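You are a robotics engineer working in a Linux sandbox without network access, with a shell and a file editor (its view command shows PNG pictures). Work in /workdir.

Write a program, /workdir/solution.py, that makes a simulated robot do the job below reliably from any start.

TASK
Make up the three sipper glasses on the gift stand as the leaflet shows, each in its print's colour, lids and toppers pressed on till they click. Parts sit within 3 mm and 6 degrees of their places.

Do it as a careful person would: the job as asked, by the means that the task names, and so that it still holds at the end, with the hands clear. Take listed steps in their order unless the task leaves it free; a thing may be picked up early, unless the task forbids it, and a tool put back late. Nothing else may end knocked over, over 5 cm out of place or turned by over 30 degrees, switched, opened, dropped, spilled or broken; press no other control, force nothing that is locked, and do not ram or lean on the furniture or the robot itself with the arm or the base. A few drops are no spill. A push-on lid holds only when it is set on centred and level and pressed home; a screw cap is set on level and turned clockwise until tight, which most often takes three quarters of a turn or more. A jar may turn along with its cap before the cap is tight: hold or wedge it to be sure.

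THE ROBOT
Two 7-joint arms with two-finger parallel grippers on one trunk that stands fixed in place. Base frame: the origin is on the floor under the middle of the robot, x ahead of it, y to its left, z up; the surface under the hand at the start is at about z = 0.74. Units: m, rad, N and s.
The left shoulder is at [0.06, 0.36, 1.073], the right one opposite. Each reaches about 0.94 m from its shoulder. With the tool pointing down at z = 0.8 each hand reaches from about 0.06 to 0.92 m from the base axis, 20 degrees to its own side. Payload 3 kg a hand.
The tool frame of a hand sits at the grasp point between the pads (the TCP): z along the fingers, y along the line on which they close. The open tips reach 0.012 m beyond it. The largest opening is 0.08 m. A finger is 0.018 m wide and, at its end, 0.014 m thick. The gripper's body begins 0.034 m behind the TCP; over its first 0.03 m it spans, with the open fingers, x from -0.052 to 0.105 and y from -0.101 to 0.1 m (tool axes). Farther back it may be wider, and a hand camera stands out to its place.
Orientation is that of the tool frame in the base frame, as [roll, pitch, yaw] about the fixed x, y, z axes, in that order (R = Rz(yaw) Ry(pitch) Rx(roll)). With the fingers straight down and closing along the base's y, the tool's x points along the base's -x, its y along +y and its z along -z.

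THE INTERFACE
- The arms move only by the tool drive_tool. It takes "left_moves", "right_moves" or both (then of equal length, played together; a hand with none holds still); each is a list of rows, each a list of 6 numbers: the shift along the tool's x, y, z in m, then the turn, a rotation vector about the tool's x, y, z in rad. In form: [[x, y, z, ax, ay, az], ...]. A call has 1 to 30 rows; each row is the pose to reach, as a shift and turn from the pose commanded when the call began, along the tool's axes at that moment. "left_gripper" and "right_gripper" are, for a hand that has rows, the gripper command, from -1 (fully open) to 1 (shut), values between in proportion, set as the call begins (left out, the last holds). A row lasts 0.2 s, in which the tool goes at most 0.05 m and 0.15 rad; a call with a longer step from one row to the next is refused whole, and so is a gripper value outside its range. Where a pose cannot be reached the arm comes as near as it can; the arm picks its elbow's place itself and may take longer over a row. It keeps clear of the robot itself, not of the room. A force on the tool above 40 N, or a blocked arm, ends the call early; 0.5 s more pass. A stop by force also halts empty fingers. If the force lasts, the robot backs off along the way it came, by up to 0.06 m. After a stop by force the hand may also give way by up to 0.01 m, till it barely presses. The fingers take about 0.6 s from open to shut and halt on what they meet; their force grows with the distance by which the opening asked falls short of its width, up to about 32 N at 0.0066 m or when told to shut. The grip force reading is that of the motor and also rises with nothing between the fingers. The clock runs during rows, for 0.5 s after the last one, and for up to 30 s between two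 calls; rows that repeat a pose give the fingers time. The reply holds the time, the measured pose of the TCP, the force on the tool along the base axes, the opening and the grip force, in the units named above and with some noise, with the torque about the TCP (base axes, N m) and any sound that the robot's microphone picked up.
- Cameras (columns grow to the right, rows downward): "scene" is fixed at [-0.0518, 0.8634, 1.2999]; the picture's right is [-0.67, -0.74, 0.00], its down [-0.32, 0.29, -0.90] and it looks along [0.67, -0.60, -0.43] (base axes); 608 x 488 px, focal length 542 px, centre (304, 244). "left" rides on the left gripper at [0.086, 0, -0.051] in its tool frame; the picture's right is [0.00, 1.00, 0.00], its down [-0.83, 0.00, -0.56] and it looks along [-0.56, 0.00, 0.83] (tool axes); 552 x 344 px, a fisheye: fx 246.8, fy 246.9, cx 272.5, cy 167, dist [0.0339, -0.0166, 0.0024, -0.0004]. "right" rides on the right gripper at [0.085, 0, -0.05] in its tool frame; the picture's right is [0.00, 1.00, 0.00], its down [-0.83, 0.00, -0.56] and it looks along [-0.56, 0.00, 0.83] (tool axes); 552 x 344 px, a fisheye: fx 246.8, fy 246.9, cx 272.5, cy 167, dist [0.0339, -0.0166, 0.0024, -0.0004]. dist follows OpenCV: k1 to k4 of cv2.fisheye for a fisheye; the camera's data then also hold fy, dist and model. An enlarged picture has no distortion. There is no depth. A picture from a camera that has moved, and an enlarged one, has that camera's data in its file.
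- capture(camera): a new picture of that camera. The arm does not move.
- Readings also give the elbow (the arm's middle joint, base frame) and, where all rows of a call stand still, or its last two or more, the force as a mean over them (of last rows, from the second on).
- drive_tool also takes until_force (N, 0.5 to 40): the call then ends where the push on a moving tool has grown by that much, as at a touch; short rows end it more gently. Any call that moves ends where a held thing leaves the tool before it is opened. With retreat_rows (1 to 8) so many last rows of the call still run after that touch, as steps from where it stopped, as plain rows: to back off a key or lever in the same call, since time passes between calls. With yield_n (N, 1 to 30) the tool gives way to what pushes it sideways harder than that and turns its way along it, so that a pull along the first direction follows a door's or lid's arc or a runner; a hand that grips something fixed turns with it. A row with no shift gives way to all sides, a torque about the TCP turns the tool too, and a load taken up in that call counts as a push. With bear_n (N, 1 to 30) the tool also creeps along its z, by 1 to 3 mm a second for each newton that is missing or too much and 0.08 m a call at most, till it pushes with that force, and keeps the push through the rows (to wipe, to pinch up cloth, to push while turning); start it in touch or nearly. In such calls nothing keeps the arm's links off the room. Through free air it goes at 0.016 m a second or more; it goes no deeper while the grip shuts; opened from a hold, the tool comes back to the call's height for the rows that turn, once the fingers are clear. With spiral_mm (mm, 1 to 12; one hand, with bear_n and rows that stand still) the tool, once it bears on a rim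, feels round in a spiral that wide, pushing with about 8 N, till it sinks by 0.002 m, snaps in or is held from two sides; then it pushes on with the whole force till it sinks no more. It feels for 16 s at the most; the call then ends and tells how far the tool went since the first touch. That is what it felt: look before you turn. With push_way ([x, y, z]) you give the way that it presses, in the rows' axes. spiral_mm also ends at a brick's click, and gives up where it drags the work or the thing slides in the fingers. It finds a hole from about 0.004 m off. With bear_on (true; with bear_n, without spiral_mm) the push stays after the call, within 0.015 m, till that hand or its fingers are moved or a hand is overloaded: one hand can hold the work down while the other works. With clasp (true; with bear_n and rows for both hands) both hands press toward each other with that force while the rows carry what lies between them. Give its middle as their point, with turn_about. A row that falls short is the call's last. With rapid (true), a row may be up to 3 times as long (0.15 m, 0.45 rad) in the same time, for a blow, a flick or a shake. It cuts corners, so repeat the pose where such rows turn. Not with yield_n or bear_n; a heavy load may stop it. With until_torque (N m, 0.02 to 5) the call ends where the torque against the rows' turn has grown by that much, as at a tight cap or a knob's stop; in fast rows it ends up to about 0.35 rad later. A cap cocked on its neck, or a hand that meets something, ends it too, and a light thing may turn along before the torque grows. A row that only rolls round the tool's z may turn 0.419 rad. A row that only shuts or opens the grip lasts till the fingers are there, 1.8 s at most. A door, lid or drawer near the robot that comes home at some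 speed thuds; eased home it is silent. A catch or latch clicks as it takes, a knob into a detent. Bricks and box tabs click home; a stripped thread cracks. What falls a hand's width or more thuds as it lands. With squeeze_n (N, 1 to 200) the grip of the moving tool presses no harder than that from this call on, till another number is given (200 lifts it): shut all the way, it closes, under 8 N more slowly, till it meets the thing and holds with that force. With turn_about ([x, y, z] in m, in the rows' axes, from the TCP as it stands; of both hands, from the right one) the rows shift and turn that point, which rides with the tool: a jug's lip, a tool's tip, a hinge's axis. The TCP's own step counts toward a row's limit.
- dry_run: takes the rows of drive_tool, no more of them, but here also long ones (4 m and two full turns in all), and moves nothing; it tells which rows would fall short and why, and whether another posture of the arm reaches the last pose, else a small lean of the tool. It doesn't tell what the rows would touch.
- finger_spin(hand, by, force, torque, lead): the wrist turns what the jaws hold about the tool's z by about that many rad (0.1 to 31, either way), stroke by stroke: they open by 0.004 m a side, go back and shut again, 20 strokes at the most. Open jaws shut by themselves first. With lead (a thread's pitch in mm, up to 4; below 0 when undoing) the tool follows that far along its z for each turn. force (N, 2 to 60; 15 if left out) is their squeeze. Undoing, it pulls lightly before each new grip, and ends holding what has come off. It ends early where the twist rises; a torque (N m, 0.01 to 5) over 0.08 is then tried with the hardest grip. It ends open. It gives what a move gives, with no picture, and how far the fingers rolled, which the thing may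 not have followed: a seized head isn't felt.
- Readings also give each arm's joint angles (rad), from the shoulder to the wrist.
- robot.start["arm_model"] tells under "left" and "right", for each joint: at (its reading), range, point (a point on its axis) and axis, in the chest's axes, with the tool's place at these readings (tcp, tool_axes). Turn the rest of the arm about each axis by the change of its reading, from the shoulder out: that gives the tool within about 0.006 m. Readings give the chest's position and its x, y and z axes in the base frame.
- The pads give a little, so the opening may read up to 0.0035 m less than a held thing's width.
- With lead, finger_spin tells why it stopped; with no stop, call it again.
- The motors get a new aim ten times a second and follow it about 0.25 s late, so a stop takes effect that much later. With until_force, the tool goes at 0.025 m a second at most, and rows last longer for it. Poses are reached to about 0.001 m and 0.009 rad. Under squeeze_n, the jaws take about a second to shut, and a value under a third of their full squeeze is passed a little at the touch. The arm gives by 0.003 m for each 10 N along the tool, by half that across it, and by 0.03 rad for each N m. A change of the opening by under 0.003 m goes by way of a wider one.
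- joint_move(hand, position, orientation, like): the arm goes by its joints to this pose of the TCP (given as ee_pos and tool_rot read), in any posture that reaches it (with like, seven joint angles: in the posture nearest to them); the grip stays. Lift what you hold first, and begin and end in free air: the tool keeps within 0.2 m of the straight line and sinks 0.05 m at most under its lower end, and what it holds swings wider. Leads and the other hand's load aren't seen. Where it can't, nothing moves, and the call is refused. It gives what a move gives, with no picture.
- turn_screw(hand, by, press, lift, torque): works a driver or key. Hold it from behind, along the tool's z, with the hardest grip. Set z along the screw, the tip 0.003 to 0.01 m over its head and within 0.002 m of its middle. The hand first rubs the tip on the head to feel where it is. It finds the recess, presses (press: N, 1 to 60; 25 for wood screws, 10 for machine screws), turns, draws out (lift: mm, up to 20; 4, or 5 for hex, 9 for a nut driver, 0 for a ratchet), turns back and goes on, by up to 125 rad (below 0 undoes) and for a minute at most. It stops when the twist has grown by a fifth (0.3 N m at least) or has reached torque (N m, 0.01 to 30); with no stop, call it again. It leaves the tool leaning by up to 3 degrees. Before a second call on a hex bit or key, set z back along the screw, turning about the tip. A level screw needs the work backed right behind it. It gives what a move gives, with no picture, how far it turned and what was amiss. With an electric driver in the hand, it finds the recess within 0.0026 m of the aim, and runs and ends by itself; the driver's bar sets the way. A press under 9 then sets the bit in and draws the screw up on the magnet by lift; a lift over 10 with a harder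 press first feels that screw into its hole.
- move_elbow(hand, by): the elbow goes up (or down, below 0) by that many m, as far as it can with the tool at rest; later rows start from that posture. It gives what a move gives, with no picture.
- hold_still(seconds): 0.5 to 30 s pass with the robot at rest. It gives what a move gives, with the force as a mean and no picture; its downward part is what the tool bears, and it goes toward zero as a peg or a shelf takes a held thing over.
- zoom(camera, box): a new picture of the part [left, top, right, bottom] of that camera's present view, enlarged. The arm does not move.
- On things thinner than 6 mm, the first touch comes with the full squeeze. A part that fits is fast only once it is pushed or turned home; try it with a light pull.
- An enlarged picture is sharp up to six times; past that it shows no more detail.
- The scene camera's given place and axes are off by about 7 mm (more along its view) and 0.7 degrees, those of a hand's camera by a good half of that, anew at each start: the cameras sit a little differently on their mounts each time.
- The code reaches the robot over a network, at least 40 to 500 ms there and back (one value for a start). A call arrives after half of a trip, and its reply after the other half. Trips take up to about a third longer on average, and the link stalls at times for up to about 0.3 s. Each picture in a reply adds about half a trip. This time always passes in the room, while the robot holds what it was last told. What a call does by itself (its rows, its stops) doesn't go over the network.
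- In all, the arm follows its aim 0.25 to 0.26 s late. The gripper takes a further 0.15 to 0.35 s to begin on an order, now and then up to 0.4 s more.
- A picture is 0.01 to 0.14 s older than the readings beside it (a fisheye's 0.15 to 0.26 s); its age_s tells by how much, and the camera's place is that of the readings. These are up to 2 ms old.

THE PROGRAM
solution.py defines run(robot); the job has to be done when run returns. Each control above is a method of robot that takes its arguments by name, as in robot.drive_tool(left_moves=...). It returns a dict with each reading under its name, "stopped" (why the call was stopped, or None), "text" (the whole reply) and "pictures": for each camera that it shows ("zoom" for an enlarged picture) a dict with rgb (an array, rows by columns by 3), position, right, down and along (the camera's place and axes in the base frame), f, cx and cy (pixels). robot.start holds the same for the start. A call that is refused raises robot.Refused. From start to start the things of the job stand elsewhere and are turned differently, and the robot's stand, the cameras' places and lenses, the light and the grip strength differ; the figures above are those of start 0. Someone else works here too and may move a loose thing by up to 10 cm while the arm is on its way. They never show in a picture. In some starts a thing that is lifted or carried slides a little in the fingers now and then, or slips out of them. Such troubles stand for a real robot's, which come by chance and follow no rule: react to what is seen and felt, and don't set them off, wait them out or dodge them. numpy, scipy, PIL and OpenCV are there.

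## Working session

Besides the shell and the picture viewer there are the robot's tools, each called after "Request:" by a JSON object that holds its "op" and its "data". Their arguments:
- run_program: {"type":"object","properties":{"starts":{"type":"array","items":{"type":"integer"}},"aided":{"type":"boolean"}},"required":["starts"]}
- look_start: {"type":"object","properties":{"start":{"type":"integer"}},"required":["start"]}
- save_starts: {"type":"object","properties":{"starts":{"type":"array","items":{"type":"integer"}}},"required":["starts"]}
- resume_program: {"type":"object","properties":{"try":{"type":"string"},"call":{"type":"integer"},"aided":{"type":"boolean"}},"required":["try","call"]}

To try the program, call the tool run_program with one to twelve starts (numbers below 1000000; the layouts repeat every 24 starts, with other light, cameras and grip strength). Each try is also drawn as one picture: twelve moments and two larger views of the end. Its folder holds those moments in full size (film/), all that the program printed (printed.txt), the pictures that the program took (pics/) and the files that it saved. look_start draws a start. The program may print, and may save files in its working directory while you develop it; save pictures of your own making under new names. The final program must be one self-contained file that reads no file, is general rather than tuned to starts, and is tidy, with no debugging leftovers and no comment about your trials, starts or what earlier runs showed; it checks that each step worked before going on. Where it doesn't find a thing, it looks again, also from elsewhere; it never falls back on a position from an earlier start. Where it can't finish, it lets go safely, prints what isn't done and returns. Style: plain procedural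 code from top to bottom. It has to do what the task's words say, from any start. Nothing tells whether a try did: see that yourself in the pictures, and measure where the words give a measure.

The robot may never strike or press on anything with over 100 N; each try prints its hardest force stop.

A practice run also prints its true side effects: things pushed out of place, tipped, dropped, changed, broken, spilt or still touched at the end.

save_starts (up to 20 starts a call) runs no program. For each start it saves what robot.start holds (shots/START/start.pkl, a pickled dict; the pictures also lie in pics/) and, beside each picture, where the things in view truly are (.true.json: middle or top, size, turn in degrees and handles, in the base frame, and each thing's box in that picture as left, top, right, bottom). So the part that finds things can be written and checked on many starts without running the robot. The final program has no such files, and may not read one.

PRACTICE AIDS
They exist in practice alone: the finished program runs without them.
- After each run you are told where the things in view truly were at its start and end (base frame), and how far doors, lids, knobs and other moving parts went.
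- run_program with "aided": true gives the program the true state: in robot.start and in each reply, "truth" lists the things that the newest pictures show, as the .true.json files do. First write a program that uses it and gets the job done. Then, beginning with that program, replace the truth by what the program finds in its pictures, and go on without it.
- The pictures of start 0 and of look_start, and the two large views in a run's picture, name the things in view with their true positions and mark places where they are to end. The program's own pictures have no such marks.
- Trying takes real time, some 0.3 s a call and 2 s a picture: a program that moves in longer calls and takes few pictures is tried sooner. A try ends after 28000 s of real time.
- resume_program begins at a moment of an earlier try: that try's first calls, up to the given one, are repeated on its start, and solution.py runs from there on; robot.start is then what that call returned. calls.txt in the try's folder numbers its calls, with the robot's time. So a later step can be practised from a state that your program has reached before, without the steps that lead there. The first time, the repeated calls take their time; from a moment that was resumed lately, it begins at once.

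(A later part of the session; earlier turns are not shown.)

```bash
cd /workdir && sed -n 620,1090p solution.py
```

```text
    """The share of the edges on the part's surface that its outline accounts for."""
    explained, total = 0.0, 1e-6
    for picture in pictures:
        pixels = np.int32(outline(picture, part, known)[1] + 0.5)
        if len(pixels) > 2:
            left, top, width, height = cv2.boundingRect(pixels)
            strong = trust(picture["sharp"][top:top + height, left:left + width] / 2) ** 2
            within, drawn = np.zeros((2, height, width), np.uint8)
            cv2.fillConvexPoly(within, cv2.convexHull(pixels - [left, top]), 1)
            drawn[pixels[:, 1] - top, pixels[:, 0] - left] = 1
            reach = 1.6 + 0.0006 / pixel_size(picture, part["p"])
            near = cv2.distanceTransform(1 - drawn, cv2.DIST_L2, 3) < reach
            within &= picture["masks"][part["colour"]][top:top + height, left:left + width]
            explained += (strong * within * near).sum()
            total += (strong * within).sum()
    return explained / total


def best_match(pictures, guesses, shifts, doubt, known=(), frame=np.eye(3), tries=3):
    """Slide every guess over the pictures, fit the most promising ones and give the best."""
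    def judged(part):
        if part["kind"] == "glass" or not part["colour"]:
            return part
        score = part["score"] * colour_agreement(pictures, part, known)
        if part["kind"] != "straw":
            return dict(part, score=score * edges_explained(pictures, part, known))
        runs_on = straw_paint(pictures, part, -half_height("straw") - 0.006, known) > 0.7
        return dict(part, score=score / 2 if runs_on else score)

    slid = sorted((slide(pictures, guess, shifts, known) for guess in guesses), key=by_score)
    slid = sorted(map(judged, slid[:8 * tries]), key=by_score)
    return min((judged(fit(pictures, guess, doubt, known, frame)) for guess in slid[:tries]), key=by_score)


def by_score(part):
    return -part["score"]


# ------------------------------------------------------------------ finding the things

HINT = 0.12     # the least score that is worth a closer look
LIKELY = 0.24   # the least score that counts where there is other reason to expect the thing
FOUND = 0.3     # the least score that counts as a sighting
SURE = {"boot": 0.6, "glass": 0.65, "lid": 0.65, "straw": 0.52, "topper": 0.52}
CORNERS = list(itertools.product((0, 1), repeat=3))
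CELL = 0.004
CELLS = np.dstack(np.meshgrid(np.arange(0.15, 1.2, CELL), np.arange(-0.75, 0.9, CELL), [MAT], indexing="ij"))
STAND_HEIGHT = 0.752
GLASS_MOUTH = 0.835
TABLE_DEPTH = 0.69
RESTING_TILTS = {"boot": (0, 10, 22, 90, 160, 180), "glass": (0, 90), "lid": (0, 10, 22, 90, 160, 180),
                 "straw": (90,), "topper": (0, 18, 62, 72, 90, 162, 180)}
PROPPED_TILTS = {"glass": (0, 8, 16, 76, 83, 90, 97, 104), "straw": (76, 83, 90, 97, 104)}


@functools.lru_cache(None)
def resting_turns(kind, propped):
    """The ways a part may rest on level ground, or else propped on other things."""
    long = kind in ("glass", "straw")
    rolls = range(0, 60, 15) if kind == "topper" else (0,)
    turns = []
    for lean in np.radians(PROPPED_TILTS.get(kind, range(0, 181, 15)) if propped else RESTING_TILTS[kind]):
        count = int(np.sin(lean) * (60 if long else 24)) + 1
        turns += [turn(UP * way) @ turn([0, lean, 0]) @ turn(UP * np.radians(roll))
                  for way in np.arange(count) * 2 * np.pi / count for roll in rolls[::1 + (count > 12)]]
    return turns


def drop(kind, R):
    """How far a part reaches below its middle."""
    return -(rims(kind)[0] @ R[2]).min()


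@functools.lru_cache(None)
def skin_points(kind):
    """Points about 5 mm apart on the outside of a shape."""
    points = []
    for x, y, inner, outer, bottom, top in SHAPES[kind]:
        rings = [(outer, z) for z in np.linspace(bottom, top, int((top - bottom) / 0.006) + 2)]
        rings += [(r, z) for r in np.arange(inner, outer - 0.003, 0.007) for z in (bottom, top)]
        points += [[x, y, z] + r * circle(int(1200 * r) + 4) for r, z in rings]
    if kind == "stand":
        points += [list(itertools.product(np.linspace(-0.125, 0.125, 36), np.linspace(-0.046, 0.046, 14), [-0.001]))]
    return np.vstack(points)


def surface(part):
    return part["p"] + skin_points(part["kind"]) @ part["R"].T


def hand_corners(pose, gap):
    return pose[0] + hand_boxes(gap)[:, [0, 1, 2], CORNERS] @ pose[1].T


def on_table(p, margin=0.0):
    near, far, right, left = state["table"]
    return ((p[..., 0] > near + margin) & (p[..., 0] < far - margin)
            & (p[..., 1] > right + margin) & (p[..., 1] < left - margin))


def cover(picture, points, grow):
    """The pixels that the hull of the points covers."""
    place, axes = camera(picture)
    points = points[(points - place) @ axes[:, 2] > 0.02]
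    mask = np.zeros(picture["rgb"].shape[:2], np.uint8)
    if len(points):
        hull = cv2.convexHull(np.int32(np.clip(project(picture, points), -20000, 20000)))
        cv2.fillConvexPoly(mask, hull, 1)
        cv2.polylines(mask, [hull], True, 1, 1 + int(2 * grow / pixel_size(picture, points.mean(0))))
    return mask > 0


def unexplained(picture, known, grow=0.002):
    """The pixels that show neither the hand, the leaflet nor a known thing."""
    if "free" not in picture:
        picture["free"] = ~np.any([cover(picture, box, 0.001)
                                   for box in hand_corners(picture["pose"], picture["gap"])[:7]], 0)
    free = picture["free"] & ~cover(picture, state["leaflet"], 0.004)
    for part in known:
        free &= ~cover(picture, surface(part), grow)
    return free


def overhead(pictures, layer, known=(), height=MAT):
    """A map of the table: for each cell, the mean of that layer of the pictures that show it."""
    total = np.zeros(CELLS.shape[:2] + (2,), np.float32)
    for picture in pictures:
        free = unexplained(picture, known)
        total += sample(np.dstack([layer(picture) * free, free]), project(picture, CELLS + UP * (height - MAT)))
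    return total[..., 0] / np.maximum(total[..., 1], 0.5)


def find_table(pictures):
    """The near, far, right and left edge of the table, where its light top meets the dark floor."""
    def light(picture):
        _, saturation, value = np.float32(picture["hsv"])
        grey = value * (saturation < 0.2)
        return (grey > 0.5 * np.percentile(grey, 90)) | picture["masks"]["teal"]

    top = overhead(pictures, light)
    xs, ys = CELLS[:, 0, 0], CELLS[0, :, 1]
    slope = ndimage.gaussian_filter1d(top[:, abs(ys - 0.05) < 0.45].mean(1), 2, order=1)
    near = xs[(slope * (xs < 0.65)).argmax()]
    slope = ndimage.gaussian_filter1d(top[abs(xs - near - 0.2) < 0.18].mean(0), 2, order=1)
    return near, near + TABLE_DEPTH, ys[(slope * (ys < -0.33)).argmax()], ys[(slope * (ys > 0.43)).argmin()]


def triangulate(pictures):
    """Points in space, from details that two of the pictures share."""
    details = []
    for picture in pictures:
        spots, looks = cv2.SIFT_create(600).detectAndCompute(cv2.cvtColor(picture["rgb"], cv2.COLOR_RGB2GRAY), None)
        if len(spots) > 1:
            details.append((camera(picture)[0], rays(picture, [spot.pt for spot in spots]), looks))
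    points = [np.zeros((0, 3))]
    for (a, rays_a, looks_a), (b, rays_b, looks_b) in itertools.combinations(details, 2):
        pairs = np.array([(m.queryIdx, m.trainIdx) for m in cv2.BFMatcher(crossCheck=True).match(looks_a, looks_b)])
        u, v = rays_a[pairs[:, 0]], rays_b[pairs[:, 1]]
        normal = np.cross(u, v)
        spread = (normal ** 2).sum(1) + 1e-12
        distance = (np.cross(b - a, v) * normal).sum(1) / spread
        points.append((a + u * distance[:, None])[(abs(unit(normal) @ (b - a)) < 0.002) & (spread > 0.02)])
    return np.vstack(points)


def find_leaflet(pictures):
    """Points on the leaflet, a tent card 0.42 m wide whose printed side leans back by 30 degrees."""
    points = triangulate(pictures)
    points = points[(points[:, 2] > TABLE + 0.025) & (points[:, 2] < TABLE + 0.26) & on_table(points)]
    printed, axes = points[:0], None
    for yaw in np.radians(np.arange(-45, 45, 0.5)):
        trial = turn(UP * yaw) @ turn([0, np.radians(30), 0])
        depth = points @ trial[:, 0]
        level = abs(depth[:, None] - depth) < 0.003
        if len(points) and level.sum(1).max() > len(printed):
            printed, axes = points[level[level.sum(1).argmax()]], trial
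    if len(printed) < 10:
        return np.zeros((0, 3))
    _, across, slant = axes.T
    foot = printed.mean(0) + slant * (TABLE - printed[:, 2].mean()) / slant[2]
    low, high = np.percentile((printed - foot) @ across, [5, 95])
    middles = np.arange(min(high - 0.21, 0), max(low + 0.21, 0.001), 0.001)
    lines = middles[:, None] + [-0.21, -0.202, -0.101, 0, 0.101, 0.202, 0.21]
    ruled = foot + lines[..., None, None] * across + np.linspace(0.01, 0.13, 30)[:, None] * slant
    ink = sum(sample(trust(cv2.blur(picture["sharp"], (3, 3))), project(picture, ruled)) for picture in pictures)
    foot = foot + middles[ink.sum((1, 2)).argmax()] * across
    front = np.array([foot + a * across + b * slant
                      for a in np.linspace(-0.21, 0.21, 36) for b in np.linspace(0, 0.29, 25)])
    back = front + 2 * (0.29 - (front - foot) @ slant)[:, None] * slant * [1, 1, 0]
    return np.vstack([front, back[::2]])


def edges_on_table(picture):
    pixels = np.dstack(np.meshgrid(*map(np.arange, picture["clear"].shape[::-1])))
    return trust(picture["sharp"]) * picture["clear"] * on_table(at_height(picture, pixels, TABLE), 0.008)


def find_mats(pictures, known):
    """A map of the cells that the two mats cover, from the rectangles of their rims."""
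    lines = overhead(pictures, lambda picture: cv2.blur(edges_on_table(picture), (5, 5)), known)
    mats = np.zeros_like(lines)
    for _ in range(2):
        matches = []
        for width, yaw in itertools.product((0.188, 0.204), range(-10, 11)):
            corners = cv2.boxPoints(((40, 40), (width / CELL, 0.262 / CELL), yaw))
            rim = cv2.polylines(np.zeros((81, 81), np.float32), [np.int32(corners * 8)], True, 1, shift=3)
            _, vote, _, middle = cv2.minMaxLoc(cv2.filter2D(lines * (1 - mats), -1, rim / rim.sum()))
            matches.append((vote, corners - 40 + middle))
        vote, corners = max(matches, key=lambda match: match[0])
        if vote > 0.2:
            cv2.fillConvexPoly(mats, np.int32(corners * 8), 1, shift=3)
    return cv2.dilate(mats, np.ones((3, 3)))


def ground(points):
    """The height of the table or mat under the points."""
    return np.where(sample(state["mats"], (points[..., 1::-1] - CELLS[0, 0, 1::-1]) / CELL) > 0.5, MAT, TABLE)


def find_stand(pictures):
    """The stand, as a wooden board with a purple, a pink and a yellow place in a row."""
    maps = {name: overhead(pictures, lambda picture: picture["masks"][name]) for name in COLOURS + ("wood",)}
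    marks = [("wood", x, y) for x in np.linspace(-0.115, 0.115, 9) for y in (-0.038, 0.038)]
    marks += [(colour, POCKETS[colour] + x, y) for colour in COLOURS for x, y, _ in 0.016 * circle(6)]
    middles = np.argwhere((cv2.blur(maps["wood"], (25, 25)) > 0.15) & on_table(CELLS))
    yaws = np.radians(np.arange(0, 360, 3))
    votes = np.zeros((len(yaws), len(middles)))
    for row, yaw in zip(votes, yaws):
        for name, x, y in marks:
            row += sample(maps[name], (middles + turn(UP * yaw)[:2, :2] @ [x, y] / CELL)[:, ::-1]) / len(marks)
    if votes.size == 0 or votes.max() < 0.45:
        return None
    i, j = np.unravel_index(votes.argmax(), votes.shape)
    p = np.r_[CELLS[tuple(middles[j])][:2], STAND_HEIGHT]
    guesses = [thing("stand", None, p, turn(UP * (yaws[i] + a))) for a in np.radians(np.arange(-6, 7, 1.5))]
    views = sorted(pictures, key=lambda picture: -in_view(picture, guesses[0]))[:2]
    return best_match(views, guesses, grid(0.01, 0.001), [3, 3, 0.1, 0.01, 0.01, 2])


def peaks(density, blur, least):
    """The places on the table where a blurred map is highest, the best one first."""
    density = cv2.GaussianBlur(density, (0, 0), blur / CELL)
    top = (density == ndimage.maximum_filter(density, 7)) & (density > least) & on_table(CELLS)
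    return CELLS[top][np.argsort(-density[top])][:8]


def guesses_for(pictures, kind, colour, known, prop):
    """Groups of poses to try, one group for each place where the pictures hint at such a part."""
    def paint(picture):
        return picture["masks"][colour]

    base = GLASS_MOUTH if prop == "glass" else TABLE
    alike = [part for part in known if part["colour"] == colour and prop != "glass"
             or part["kind"] == "stand" and not prop]
    groups = []
    if kind == "glass":
        places = peaks(overhead(pictures, edges_on_table, known, MAT + 0.015), 0.014, 0.06)
    elif kind == "straw":
        column = sum(overhead(pictures, paint, alike, MAT + z) for z in np.linspace(0.035, 0.105, 6)) / 6
        groups = [[thing(kind, colour, np.r_[p[:2], TABLE + half_height(kind)])]
                  for p in peaks(column, 0.002, 0.25) if not prop]
        places = peaks(overhead(pictures, paint, alike, base + 0.009 + 0.012 * (prop == "glass")), 0.035, 0.035)
    else:
        places = peaks(overhead(pictures, paint, alike, base + 0.016 + 0.005 * bool(prop)), radius(kind) / 2, 0.45)
    if prop == "glass":
        places = [p for p in places if any(np.linalg.norm((part["p"] - p)[:2]) < 0.05
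                                           for part in known if part["kind"] == "glass")]
    return groups + [[thing(kind, colour, np.r_[p[:2], base + drop(kind, R)], R)
                      for R in resting_turns(kind, bool(prop))] for p in places]


def blanked(picture, mask):
    """A copy of the picture in which the masked pixels count as hidden."""
    clear = picture["clear"] & ~mask
    return dict(picture, clear=clear, edges=picture["edges"] * clear[..., None], maps={})


def in_view(picture, part):
    """The share of the part that lies within the picture and clear of the hand."""
    points = surface(part)[::7]
    return (sample(picture["clear"], project(picture, points)) * ~behind_hand(picture, points)).mean()


def views_of(pictures, part):
    """Up to three pictures of one hand that show the part well."""
    shares = [(in_view(picture, part) - 20 * pixel_size(picture, part["p"]), i) for i, picture in enumerate(pictures)]
    good = [pictures[i] for share, i in sorted(shares, reverse=True) if share > 0.6 * max(shares)[0] > 0.1]
    return max(([picture for picture in good if picture["hand"] == hand][:3] for hand in HANDS), key=len)


def around(part, known):
    return [other for other in known if other is not part and np.linalg.norm(other["p"] - part["p"]) < 0.2]


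def find(pictures, kind, colour, known, prop=None):
    """Sightings of such a part that are none of the known things, the best one first.

    prop: the kind of thing that the part is taken to lie on or lean on, as it may after a drop.
    """
    if kind == "glass":
        hiding = [part for part in known if part["kind"] != prop]
        wood = [ndimage.binary_dilation(picture["masks"]["wood"], iterations=2) for picture in pictures]
        pictures = [blanked(picture, ~unexplained(picture, hiding, 0.003) | mask & (not prop))
                    for picture, mask in zip(pictures, wood)]
    flat = grid(0.035, 0.0025) if kind == "glass" else grid({None: 0.009, "stand": 0.015, "glass": 0.024}[prop], 0.0015)
    shifts = np.vstack([flat + UP * z for z in np.arange(5 if prop else 3) * (MAT - TABLE) / 2])
    doubt = [4, 4, 1, 1, 1, 1] if kind == "straw" else [4, 4, 2, 6, 6, 6]
    found = []
    for group in guesses_for(pictures, kind, colour, known, prop):
        views = views_of(pictures, group[0])
        if views:
            part = best_match(views, group, shifts, doubt, around(group[0], known))
            found.append(dict(part, score=part["score"] * max(in_view(view, part) for view in views)))
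    return sorted((part for part in found if part["score"] > HINT and on_table(part["p"])), key=by_score)


def find_best(pictures, kind, colour, known):
    """The best sighting of a coloured part, or None."""
    found = []
    for prop in (None, "stand", "glass"):
        if all(part["score"] < FOUND for part in found):
            found += find(pictures, kind, colour, known, prop)
    return min(found, key=by_score, default=None)


def print_marks(picture, glass):
    """How much fine print of each colour the picture shows on the band of the glass that is printed."""
    outward = circle(392) @ glass["R"].T
    wall = glass["p"] + radius("glass") * outward + np.arange(-0.011, 0.026, 0.0004)[:, None, None] * glass["R"][:, 2]
    facing = abs((unit(camera(picture)[0] - wall) * outward).sum(-1)) > 0.2
    hue, saturation, value = np.float32(picture["hsv"])
    tinted = np.clip(5 * saturation - 0.4, 0, 1) * (value > 0.08)
    strokes = [np.uint8(line) for line in (np.ones((1, 13)), np.ones((13, 1)), np.eye(9), np.eye(9)[::-1])]
    marks = []
    for colour in COLOURS:
        low, high = HUES[colour]
        ink, alike = (sample(tinted * (hue > low - wider) * (hue < high + wider), project(picture, wall))
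                      for wider in (0, 18))
        coarse = np.max([cv2.morphologyEx(alike, cv2.MORPH_OPEN, line) for line in strokes], 0)
        marks.append((np.maximum(ink - cv2.dilate(coarse, np.ones((3, 3))), 0) * facing).sum())
    return np.array(marks)


# ------------------------------------------------------------------ planning the moves

# For each kind: the height on its axis where it is gripped, the band that the pads may touch, its width.
GRIPS = {"boot": (0.011, (-0.010, 0.0105), 0.0574), "glass": (0.029, (-0.036, 0.043), 0.0498),
         "lid": (0.0075, (-0.002, 0.0089), 0.053), "straw": (0.056, (-0.066, 0.065), 0.0081),
         "topper": (0.005, (0.0017, 0.0084), 0.026)}
# What each kind is set on, in the leaflet's order, and how deep a part goes into or over each of these.
SEATS = {"boot": "stand", "glass": "boot", "lid": "glass", "straw": "lid", "topper": "straw"}
DEPTHS = {"stand": 0.0066, "boot": 0.019, "glass": 0.007, "lid": 0.0904, "straw": 0.010, "holder": 0.030}
# The tilts (degrees) at which each kind may be let go on the table, each with the tilt that it settles to.
RELEASES = {"boot": {0: 0, 20: 0, 40: 0, 90: 90, 105: 90, 180: 180}, "glass": {0: 0, 90: 90, 180: 180},
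            "lid": {0: 0, 20: 0, 40: 0, 90: 90, 100: 90, 180: 180}, "straw": {90: 90},
            "topper": {0: 0, 20: 0, 72: 72, 92: 72, 110: 72, 180: 180}}
PITCHES = sorted(range(-170, 181, 10), key=abs)
STAND = ("stand", None)
ORDER = list(itertools.product(SEATS, COLOURS))
FOREARM = np.array([[[0, 0.3], [-0.06, 0.06], [0, 0]]])  # the flat core of the forearm, from the wrist on
SPARE = 0.011  # how much wider than a part the fingers open
MARGINAL = 100  # the cost of a pose that will do if need be, but that no plan may count on


def others(*keys):
    return [part for key, part in state["things"].items() if key not in keys]


def obstacles(*keys):
    """Points on all that is known to stand on the table, these things left out."""
    return np.vstack([state["leaflet"]] + [surface(part) for part in others(*keys)])


def seated(key, below, support):
    """The part as it is to sit on that support."""
    kind, colour = key
    mouth = support["p"] + support["R"] @ [POCKETS[colour] * (kind == "boot"), 0, SHAPES[below[0]][:, 5].max()]
    middle = mouth + UP * (half_height(kind) - DEPTHS[below[0]])
    along = turn(UP * heading(state["things"][STAND]["R"][:, 0]))
    return dict(thing(kind, colour, middle, along), on=below, mouth=mouth, yaw_step=60 if kind == "topper" else 15)


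def home(key):
    """The part as it is to sit in the finished set."""
    below = STAND if key[0] == "boot" else (SEATS[key[0]], key[1])
    return seated(key, below, state["things"][below] if below in state["done"] | {STAND} else home(below))


def carried(pose, held):
    """A part that is given in the tool frame, in the base frame."""
    return dict(held, p=pose[0] + pose[1] @ held["p"], R=pose[1] @ held["R"])


def in_hand(pose, part):
    return dict(part, p=(part["p"] - pose[0]) @ pose[1], R=pose[1].T @ part["R"])


def box_distances(pose, boxes, points):
    low, high = np.float32(boxes).T[..., None]
    q = np.float32(pose[1].T @ points.T - (pose[0] @ pose[1])[:, None])
    q = q[:, ((q > low.min(1) - 0.09) & (q < high.max(1) + 0.09)).all(0)].copy()[:, None]
    outside = np.maximum(np.maximum(low - q, q - high), 0)
    return np.sqrt((outside * outside).sum(0).min(1, initial=1))


def room(hand, pose, gap, points):
    """How far the fingers, and the rest of the hand and the forearm, stay from the points and the furniture."""
    distances = box_distances(pose, hand_boxes(gap), points)
    joint = wrist(hand, *pose)
    forearm = box_distances((joint, forearm_axes(hand, *pose)), FOREARM, points)[0] - 0.052
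    corners = hand_corners(pose, gap)[6:].reshape(-1, 3)
    _, far, right, left = state["table"]
    return distances[:6].min(), min(distances[6:].min(), forearm, (corners[:, 2] - ground(corners)).min(),
                                    far + 0.02 - corners[:, 0].max(), corners[:, 1].min() - right + 0.025,
                                    joint[1] - right - 0.04, left + 0.12 - corners[:, 1].max())


def pose_cost(hand, pose, gap, points):
    """How awkward and tight a pose is; infinite where it is out of reach or hits something."""
    p, R = pose
    if R[2, 2] > -0.33 or not reaches(hand, p, R):
        return np.inf
    fingers, body = room(hand, pose, gap, points)
    if fingers < 0.0005 or body < 0.002:
        return np.inf
    return (3 * max(0, 1 - fingers / 0.008) + 3 * max(0, 1 - body / 0.025) + (angle(R[:, 2], -UP) / 50) ** 2
            + 0.15 * (wrist_turn(hand, p, R) + 0.3) ** 2 + 20 * max(0, abs(stretch(hand, p, R) - 0.475) - 0.195)
            + 4 * max(0, wrist_twist(hand, p, R) - 0.5) + 4 * max(0, -SIDE[hand] * p[1])
            + 3 * sum(is_near(pose, tried, 0.02, 20) for tried in state["failed"])
            + MARGINAL * (R[2, 2] > -0.45 or fingers < 0.0015 or body < 0.006))


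def cheapest(hand, options, bound):
    """Of (cost, pose) pairs under the bound, the cheapest one that the arm can take."""
    ranked = sorted((option for option in options if option[0] < bound), key=lambda option: option[0])
    return next((option for option in ranked[:6] if can_take(hand, option[1])), (np.inf, None))


def grip_places(hand, part, R):
    """Places for the tool on the part's axis, and a little short of it if the arm is stretched."""
    height = GRIPS[part["kind"]][0]
    long_and_fallen = part["kind"] in ("glass", "straw") and tilt(part) > 45
    for share in (1, 0.5, 0, -0.5, -1) if long_and_fallen else (1,):
        p = part["p"] + share * height * part["R"][:, 2]
        inward = R @ unit((shoulder(hand) - p) @ R * [1, 0, 1])
        for short in {np.clip(1.2 * (stretch(hand, p, R) - ARM_REACH + spare), 0, 0.02) for spare in (0.001, 0.008)}:
            yield 3 * (share < 1) + abs(share) * (share < 1), p + short * inward


def grip_poses(hand, part, pitch):
    """Tool poses that hold the part at this pitch to its axis, with the fingertips just clear of the ground."""
    _, band, width = GRIPS[part["kind"]]
    axis, petals = part["R"][:, 2], part["kind"] == "topper"
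    frame = part["R"] if petals else turn(shortest_turn(UP, axis)) @ turn(UP * heading(axis))
    touched = part["p"] + np.linspace(*band, 40)[:, None] * axis
    skin, foot = surface(part), part["p"][2] - drop(part["kind"], part["R"])
    pocket_rim = foot + (DEPTHS["stand"] + 0.001) * (part["kind"] == "boot" and tilt(part) < 10)
    for yaw in range(0, 360, 30 if petals else 10):
        R = frame @ tool(np.radians(yaw), pitch)
        if R[2, 2] > -0.55 or abs(R[2, 1]) > 0.42:
            continue
        for cost, p in grip_places(hand, part, R):
            corners = hand_corners((p, R), width + SPARE)[:6]
            floor = np.maximum(pocket_rim, foot + (foot < (TABLE + MAT) / 2) * (ground(corners) - TABLE))
            pose = raised((p, R), max(0, (floor + 0.0015 - corners[..., 2]).max()))
            x, _, z = ((touched - pose[0]) @ R).T
            purchase = np.minimum(0.009 - abs(x), 0.009 - abs(z - 0.003)).max()
            if purchase > 0.0018 - 0.09 * width and box_distances(pose, hand_boxes(OPEN)[6:], skin).min() > 0.003:
                yield cost + 500 * max(0, 0.005 - purchase) + 2 * abs(R[2, 1]) + 1.5 * (petals and yaw % 60 > 0), pose
```

```bash
cd /workdir && sed -n 1090,1460p solution.py
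```

```text
def put_poses(held, goal):
    """Tool poses that bring the held part to the goal's place and tilt, at each yaw that the goal allows."""
    axis = FINGERS_DOWN @ held["R"][:, 2]
    base = turn(turn(UP * heading(axis))[:, 1] * np.radians(tilt(goal) - angle(axis, UP))) @ FINGERS_DOWN
    pointer = 2 if 45 < tilt(goal) < 135 else 0
    first = heading(goal["R"][:, pointer]) - heading(base @ held["R"][:, pointer])
    for yaw in range(0, 360, goal["yaw_step"]):
        R = turn(UP * (first + np.radians(yaw))) @ base
        yield goal["p"] - R @ held["p"], R


def best_put(hand, held, goal, points, bound=np.inf):
    gap = GRIPS[held["kind"]][2] + SPARE
    floor = (goal["p"][2] - drop(goal["kind"], goal["R"]) if "on" in goal else ground(goal["p"])) - 0.005
    return cheapest(hand, [(pose_cost(hand, pose, gap, points) + MARGINAL * (stretch(hand, *pose) > 0.708), pose)
                           for pose in put_poses(held, goal)
                           if pose[1][2, 2] < -0.33 and hand_corners(pose, gap)[:6, :, 2].min() > floor], bound)


def lying(key, spot, lean, yaw=0.0):
    """The part on the ground at this spot, leaning by so many degrees toward the yaw."""
    R = turn(UP * yaw) @ turn([0, np.radians(lean), 0])
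    return dict(thing(*key, np.r_[spot[:2], ground(spot) + drop(key[0], R)], R), yaw_step=15)


def free_spots(key, points):
    """Level spots of the table with room around them, for either hand and for both."""
    spots = CELLS[::5, ::5][on_table(CELLS[::5, ::5], 0.06)]
    spots = spots[np.ptp(ground(spots[:, None] + 0.05 * circle(16)), axis=1) == 0]
    tall = np.vstack([points[points[:, 2] > MAT + 0.03]] + [surface(home(("lid", name))) for name in COLOURS])
    size = max(radius(key[0]), half_height(key[0]))
    free, wide = (KDTree(cloud[:, :2]).query(spots[:, :2])[0] - size for cloud in (points, tall))
    target = home(key)["p"]
    merit = np.minimum(free, 0.05) + np.minimum(wide, 0.13) - 0.05 * np.linalg.norm(spots - target, axis=1)
    able = {hand for hand in HANDS if np.linalg.norm(target - shoulder(hand)) < 0.88} or set(HANDS)
    chosen = []
    for hands in (HANDS, HANDS[:1], HANDS[1:]) * 2:
        handy = [abs(np.linalg.norm((spots - shoulder(hand))[:, :2], axis=1) - 0.56) < 0.16 for hand in hands]
        good = np.all([free > 0.012] + [np.linalg.norm(spots - spot, axis=1) > 0.08 for spot in chosen] + handy, 0)
        if good.any() and able & set(hands):
            chosen.append(spots[good][merit[good].argmax()])
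    return chosen


def rests(key, points):
    """Free places where the part can be set down for a better grip, each with what the detour costs."""
    places, lean_now = [], tilt(state["things"][key])
    again = 5 * state["detours"] * (lean_now < 45)
    for name, holder in state["things"].items():
        if key[0] == "straw" and name[0] == "holder":
            users = [other for other, part in state["things"].items()
                     if other != name and np.linalg.norm((part["p"] - holder["p"])[:2]) < 0.018]
            if users in ([], [key]):
                places.append((5 + again + MARGINAL * len(users), seated(key, name, holder)))
    for rank, spot in enumerate(free_spots(key, points)):
        for lean, settled in RELEASES[key[0]].items():
            no_gain = settled > max(45, lean_now - 45)
            rest = dict(lying(key, spot, lean), settled=settled)
            rest["p"][2] += 0.014 * (key[0] == "straw")  # the fingertips may reach the table before a straw does
            places.append((5 + again + rank / 4 + settled / 15 + abs(lean - settled) / 10 + MARGINAL * no_gain, rest))
    return places


def aiming_cost(part, pitch):
    """What it costs to line a part up with its seat when it is held at this pitch; a long one may hide the seat."""
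    hidden = MARGINAL * (part["kind"] in ("glass", "straw") and pitch > 35)
    return hidden if part["kind"] == "glass" and tilt(part) > 45 else hidden + (pitch / 13) ** 2


def shows_its_tip(held):
    """A straw has to be held near its top for the camera to look down on its tip."""
    return held["kind"] != "straw" or held["p"] @ held["R"][:, 2] < -0.02


def moves(part, goals, hands, points, bound=MARGINAL):
    """Ever better ways to take the part to one of the goals: a hand, a grip and a pose to put it down."""
    gap = GRIPS[part["kind"]][2] + SPARE
    for pitch, hand in itertools.product(PITCHES, hands):
        detours = [detour + aiming_cost(part, pitch) * ("on" in goal) for detour, goal in goals]
        cost, pose = cheapest(hand, [(cost + pose_cost(hand, pose, gap, points), pose)
                                     for cost, pose in grip_poses(hand, part, pitch)], bound - min(detours, default=0))
        for detour, (_, goal) in zip(detours, goals):
            if cost + detour < bound and ("on" not in goal or shows_its_tip(in_hand(pose, part))):
                put_cost, put = best_put(hand, in_hand(pose, part), goal, points, bound - cost - detour)
                if put:
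                    bound = cost + detour + put_cost
                    yield dict(key=(part["kind"], part["colour"]), hand=hand, pose=pose, goal=goal, put=put)


def can_move(key, hands):
    points = obstacles(key)
    goals = [(0, rest) for _, rest in rests(key, points)] + [(0, home(key))]
    return any(moves(state["things"][key], goals, hands, points))


def plan(key, early, hands):
    """The best move that gets the part on; else one to a spot from where there is such a move; else a marginal one."""
    part, points = state["things"][key], obstacles(key)
    places = rests(key, points)
    relays = [(cost, rest) for cost, rest in places if cost < MARGINAL and not (early and "on" in rest)]
    onward = [(0, home(key))] + relays
    jobs = list(moves(part, relays if early else onward, hands, points))
    if not jobs and can_move(key, hands):
        alike = [rest for _, rest in places if "on" not in rest and abs(tilt(rest) - rest["settled"]) < 1
                 and (abs(tilt(rest) - tilt(part)) < 45 or key[0] == "straw")]
        for rest, yaw in itertools.product(alike, np.radians([0, 45, -45, 90, -90, 180] if tilt(part) < 135 else [0])):
            rest = dict(rest, R=turn(UP * yaw) @ rest["R"], yaw_step=360 if tilt(part) < 135 else 15)
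            useful = any(moves(lying(key, rest["p"], rest["settled"], yaw), onward, HANDS, points))
            if useful and (jobs := list(moves(part, [(0, rest)], hands, points))):
                break
    jobs = jobs or list(moves(part, relays if early else onward, hands, points, 2 * MARGINAL))
    return jobs[-1] if jobs else None


def could_move(key, done=(), gone=()):
    """Whether the part could be moved with some of the others in their places and some out of the way."""
    now = state["things"]
    state["things"] = {name: home(name) if name in done else part for name, part in now.items() if name not in gone}
    free = can_move(key, HANDS)
    state["things"] = now
    return free


def boxed_in(key):
    """Whether the part would be out of reach once those before it stand in their places."""
    number = ORDER.index(key)
    return not could_move(key, done=ORDER[:number], gone=ORDER[number + 1:])


def in_the_way(key):
    """The loose part that has to be moved before this one can be, or None."""
    things = state["things"]
    loose = [None] + sorted(set(ORDER) - state["done"] - {key},
                            key=lambda other: np.linalg.norm(things[other]["p"] - things[key]["p"]))
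    return next((other for count, other in enumerate(loose) if could_move(key, gone=loose[:count + 1])), None)


def is_free(hand, pose, gap, points, held=None, margin=0.015):
    """Whether the hand and what it holds keep this margin at the pose."""
    if held:
        skin = surface(held)
        if box_distances(pose, np.array([[skin.min(0), skin.max(0)]]).transpose(0, 2, 1), points)[0] < margin:
            return False
        if (pose[0] + skin @ pose[1].T)[:, 2].min() < MAT + margin:
            return False
    return pose[0][2] > MAT + 0.015 + margin and min(room(hand, pose, gap, points)) > margin


def lifted(hand, pose, gap, points, held=None, margin=0.015):
    """The pose, raised until it is free."""
    while pose[0][2] < 1.1 and not is_free(hand, pose, gap, points, held, margin):
        pose = raised(pose, 0.004)
    return pose


def travel(hand, goal, gap=None, held=None):
    """Go to the goal over all that is in the way; a held part stays low, so that it can't fall far. True on arrival."""
    start = measured(hand)
    points = obstacles(held and (held["kind"], held["colour"]))
    inner, height = state["table"][2] + 0.11, min(start[0][2], HIGH)
    least = (min if held else max)(height, goal[0][2])
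    corners = [(np.r_[p[0], max(p[1], limit), least], R)
               for (p, R), limit in ((start, -1), (start, inner), (goal, inner), (goal, -1))]
    way, heights = corners[:1] + poses_through(hand, corners, 0.03), []
    for pose in way:
        pose = within_reach(hand, *raised(pose, max(0, height - least)))
        heights.append(lifted(hand, pose, max(gap or 0, finger_gap(hand)), points, held)[0][2])
        height = heights[-1] - 0.03
    apart = abs(np.arange(len(way))[:, None] - np.arange(len(way)))
    heights = (heights - 0.03 * np.maximum(apart - 1, 0)).max(1)
    way = [within_reach(hand, *raised(pose, height - least)) for pose, height in zip(way, heights)]
    if move(hand, way, gap) and raise_elbow(hand):
        return is_near(measured(hand), goal, 0.002, 1) or move(hand, [goal])
    if not raise_elbow(hand):
        move(hand, way[np.argmin([np.linalg.norm(p - measured(hand)[0]) for p, _ in way])::-1])
    return False


# ------------------------------------------------------------------ looking around

SURVEY = {"left": (0.12, 0.36, 0.58), "right": (-0.05, -0.27)}
# Yaw and pitch (degrees), height of the tool and the target's place in the picture (degrees right, down).
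MOUNT_VIEWS = [(-80, 0, 0.93, 0, 5), (-40, 0, 0.93, 28, -25), (-20, -15, 0.95, 0, 0), (0, 20, 1.08, 0, 0),
               (0, 28, 0.93, 0, 5), (40, 0, 0.93, -28, -25), (40, 0, 1.08, 25, -15), (80, 0, 0.93, 0, 5)]


def survey(shift):
    """Wide pictures of the whole table from above."""
    pictures = []
    for hand in HANDS:
        park(other_hand(hand))
        rise(hand, gap=0)
        for x, pitch, ys in ((0.68 - shift, 3, SURVEY[hand]), (0.5 - shift, 15, SURVEY[hand][::-1])):
            for y in ys:
                move(hand, [(np.array([x, y - SIDE[hand] * shift, HIGH]), tool(0, pitch))])
                raise_elbow(hand)
                pictures.append(develop(zoom(hand, [142, 0, 402, 260])))
    return pictures


def leanings(hand, p, R):
    """The orientation, leaning ever farther so as to reach out to a far point or back to a near one."""
    outward = (p - shoulder(hand)) * [1, 1, 0]
    across = np.cross(unit(outward), UP) * np.sign(np.linalg.norm(outward) - 0.5)
    return [turn(across * lean) @ R for lean in np.radians(range(0, 50, 8))]


def go_to_view(hand, poses, gap, margin):
    """Take the first of the poses that the arm can get to, raised as far as it needs room. True if there is one."""
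    points = obstacles()
    for pose in poses:
        pose = lifted(hand, pose, gap, points, margin=margin)
        if (reaches(hand, *pose) and is_free(hand, pose, gap, points) and can_take(hand, pose)
                and travel(hand, pose, gap)):
            return True
    return False


def measure_mount(hand, target):
    """Find how the camera sits on the hand, from views of one lid or boot. True if they agree."""
    park(other_hand(hand))
    offset, axes = state["mount"][hand]
    sightings = []
    for yaw, pitch, height, right, down in MOUNT_VIEWS:
        poses = []
        for R in leanings(hand, target["p"], tool(heading(target["p"] - shoulder(hand)) + np.radians(yaw), pitch)):
            way = R @ axes @ np.r_[np.tan(np.radians([right, down])), 1]
            poses.append((target["p"] + way * (height + (R @ offset)[2] - target["p"][2]) / way[2] - R @ offset, R))
        if go_to_view(hand, poses, 0, 0.03):
            picture = develop(zoom_on(hand, target["p"], 0.055))
            part = best_match([picture], [target], grid(0.026, 0.0015), [6, 6, 6, 5, 5, 5])
            part = fit([picture], part, [20, 20, 20, 5, 5, 5])
            if part["score"] > 0.5:
                place, view = camera(picture)
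                sightings.append((picture, (part["p"] - place) @ view))

    def misfit(x):
        state["mount_error"][hand] = x[:6]
        rows = [x[:3] / 0.006, x[3:6] / 0.01, (x[8:] - target["p"][2]) / 0.01]
        for picture, q in sightings:
            place, view = camera(picture)
            miss = (x[6:] - place) @ view - q
            along = miss @ unit(q)
            rows += [(miss - along * unit(q)) / 0.0002, [along / 0.003]]
        return np.concatenate(rows)

    result = least_squares(misfit, np.r_[np.zeros(6), target["p"]], loss="soft_l1", x_scale=1e-3)
    agreed = len(sightings) >= 7 and np.percentile(abs(misfit(result.x)), 90) < 3
    state["mount_error"][hand] = result.x[:6] * agreed
    return agreed


def measure_mounts():
    """Measure the cameras' mounts that are still unknown, on the handiest targets first. True if one was."""
    targets = [part for part in others() if part["kind"] in ("lid", "boot") and part["score"] > FOUND]
    unknown = [hand for hand in HANDS if not state["mount_error"][hand].any()]
    return any([any(measure_mount(hand, target) for target in sorted(targets, key=lambda part: (
        np.linalg.norm(part["p"][:2] - [0.52, 0.2 * SIDE[hand]]) + tilt(part) / 200))[:4]) for hand in unknown])


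def near_view(hand, part, R, distance, side):
    """Tool poses over the part and to either side of it, in this orientation if it is steep, else in a plain one."""
    middle = part["p"] + UP * GRIPS[part["kind"]][0] * abs(part["R"][2, 2])
    turns = [R] * bool(angle(R[:, 2], -UP) < 35) + [tool(heading(middle - shoulder(hand)))]
    return [(middle + UP * distance / 2 - leaning @ [0, sign * side, distance / 2], leaning)
            for R in turns for leaning in leanings(hand, middle, R)
            for sign in np.copysign(1, R[1, 1] * (middle[1] - 0.1)) * np.array([1, -1])]


def near_views(hand, part, R):
    """The poses for a view from one side and for a closer one from above."""
    return [near_view(hand, part, R, 0.11, 0.07), near_view(hand, part, R, 0.07, 0)]


def end_views(hand, glass, way):
    """Tool poses from which the camera looks at one end of a lying glass."""
    eye = glass["p"] + 0.14 * way * unit(glass["R"][:, 2] * [1, 1, 0]) + 0.125 * UP
    turns = [R for yaw in np.radians(range(0, 360, 20)) for R in leanings(hand, eye, tool(yaw))]
    poses = [(eye - R @ state["mount"][hand][0], R) for R in turns]
    poses = [pose for pose in poses if (abs(fisheye_pixels(hand, pose, glass["p"]) - [276, 150]) < [170, 75]).all()]
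    return sorted(poses, key=lambda pose: angle(pose[1][:, 2], -UP) / 15 + abs(wrist_turn(hand, *pose) + 0.5))


def look_at(hand, part, views, also=()):
    """Pictures of the part and these other points, each from the first pose of a view that the arm can get to."""
    return [develop(zoom_on(hand, np.vstack([surface(part)[::9], *also]), 0.022))
            for poses in views if go_to_view(hand, poses, max(GRIPS[part["kind"]][2] + SPARE, 0.04), 0.015)]


def track(pictures, part, searches, doubt, known, frame=np.eye(3)):
    """The part near where it is expected, unless a wider search (guesses and shifts) fits clearly better."""
    best = best_match(pictures, [part], grid(0.002, 0.001), doubt, known, frame)
    for guesses, shifts in searches:
        match = best_match(pictures, guesses, shifts, doubt, known, frame)
        if match["score"] > max(1.15 * best["score"], LIKELY):
            best = match
    return best


def either_way_up(pictures, part, known, steps=(0,)):
    """The best match near the part's pose or that pose turned over, its rim swung by so many steps each way."""
    kind, known = part["kind"], around(part, known)
    rolls = np.radians(range(0, 60, 10) if kind == "topper" else [0])
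    swings = np.multiply(steps, 0.0025 / max(radius(kind), half_height(kind)))
    turns = [turn([a, b, 0]) @ turn(UP * roll) for a in swings for b in swings for roll in rolls]
    matches = [best_match(pictures, [dict(guess, R=guess["R"] @ R) for R in turns],
                          cube(0.006, 0.0015), [3, 3, 3, 5, 5, 5], known) for guess in (part, flipped(part))]
    # A glass's base passes for its mouth far more easily than its mouth for its base.
    sight = np.mean([unit(camera(picture)[0] - part["p"]) for picture in pictures], 0) * (kind == "glass")
    best = max(matches, key=lambda match: match["score"] * (1 - 0.065 * match["R"][:, 2] @ sight))
    if kind == "straw" and straw_paint(pictures, best, BAND, known) > straw_paint(pictures, best, -BAND, known):
        return flipped(best)
    return best


def examine(hand, part, R, known):
    """Look at a part from two sides. Gives it as measured (or None) and the pictures."""
    park(other_hand(hand))
    kind, doubt = part["kind"], [3, 3, 3, 5, 5, 5]
    views = near_views(hand, part, R)
    if kind == "glass" and abs(part["R"][2, 2]) < 0.7:
        views = [end_views(hand, part, way) + poses for way, poses in zip((1, -1), views)]
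    pictures = look_at(hand, part, views)
    if not pictures:
        return None, pictures
    best = either_way_up(pictures, part, known)
    if best["score"] < SURE[kind]:
        nearby = [other for other in find(pictures, kind, part["colour"], known)
                  if kind != "glass" or np.linalg.norm(other["p"] - part["p"]) < (0.02 if part["colour"] else 0.035)]
        best = min([best] + [either_way_up(pictures, other, known, range(-2, 3)) for other in [best] + nearby[:1]],
                   key=by_score)
    best = dict(fit(pictures, best, doubt, around(best, known)), score=best["score"])
    still = fit(pictures[-1:], best, [0.5] * 6, around(best, known))["score"] > FOUND
    return (best if best["score"] > FOUND and still else None), pictures


def note(key, part):
    """Keep a part's pose in mind; a straw that stands on the table does so in a holder."""
    things = state["things"]
    things[key] = part
    foot = part["p"] - UP * half_height("straw")
    if key[0] == "straw" and abs(part["R"][2, 2]) > 0.99 and foot[2] < MAT + 0.006:
        p = foot + UP * half_height("holder")
        known = [name for name in things if name[0] == "holder" and np.linalg.norm(things[name]["p"] - p) < 0.018]
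        things[known[0] if known else ("holder", key[1])] = thing("holder", None, p)


def follow_stand(pictures):
    """If the stand has been moved, find it again and move what is on it along."""
    things = state["things"]
    stand, load = things[STAND], [things[key] for key in state["done"]]
    guesses = [dict(stand, R=turn(UP * yaw) @ stand["R"]) for yaw in np.radians(range(-30, 31, 2))]
    now = track(views_of(pictures, stand), stand, [(guesses, grid(0.11, 0.002))], [3, 3, 0.1, 0.01, 0.01, 2], load)
    if not is_near((now["p"], now["R"]), (stand["p"], stand["R"]), 0.005, 2):
        for key in state["done"] | {STAND}:
            things[key] = carried((now["p"], now["R"]), in_hand((stand["p"], stand["R"]), things[key]))


def find_painted(pictures):
    """Find the furniture, the stand and the coloured parts that are not on it yet."""
    things, done = state["things"], state["done"]
    state["leaflet"] = np.zeros((0, 3))
    state["table"] = find_table(pictures)
    state["leaflet"] = find_leaflet(pictures)
    loose = [key for key in itertools.product(("lid", "boot", "straw", "topper"), COLOURS) if key not in done]
    for key in loose + [STAND] * (not done):
        things.pop(key, None)
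    if done:
        follow_stand(pictures)
    elif stand := find_stand(pictures):
```

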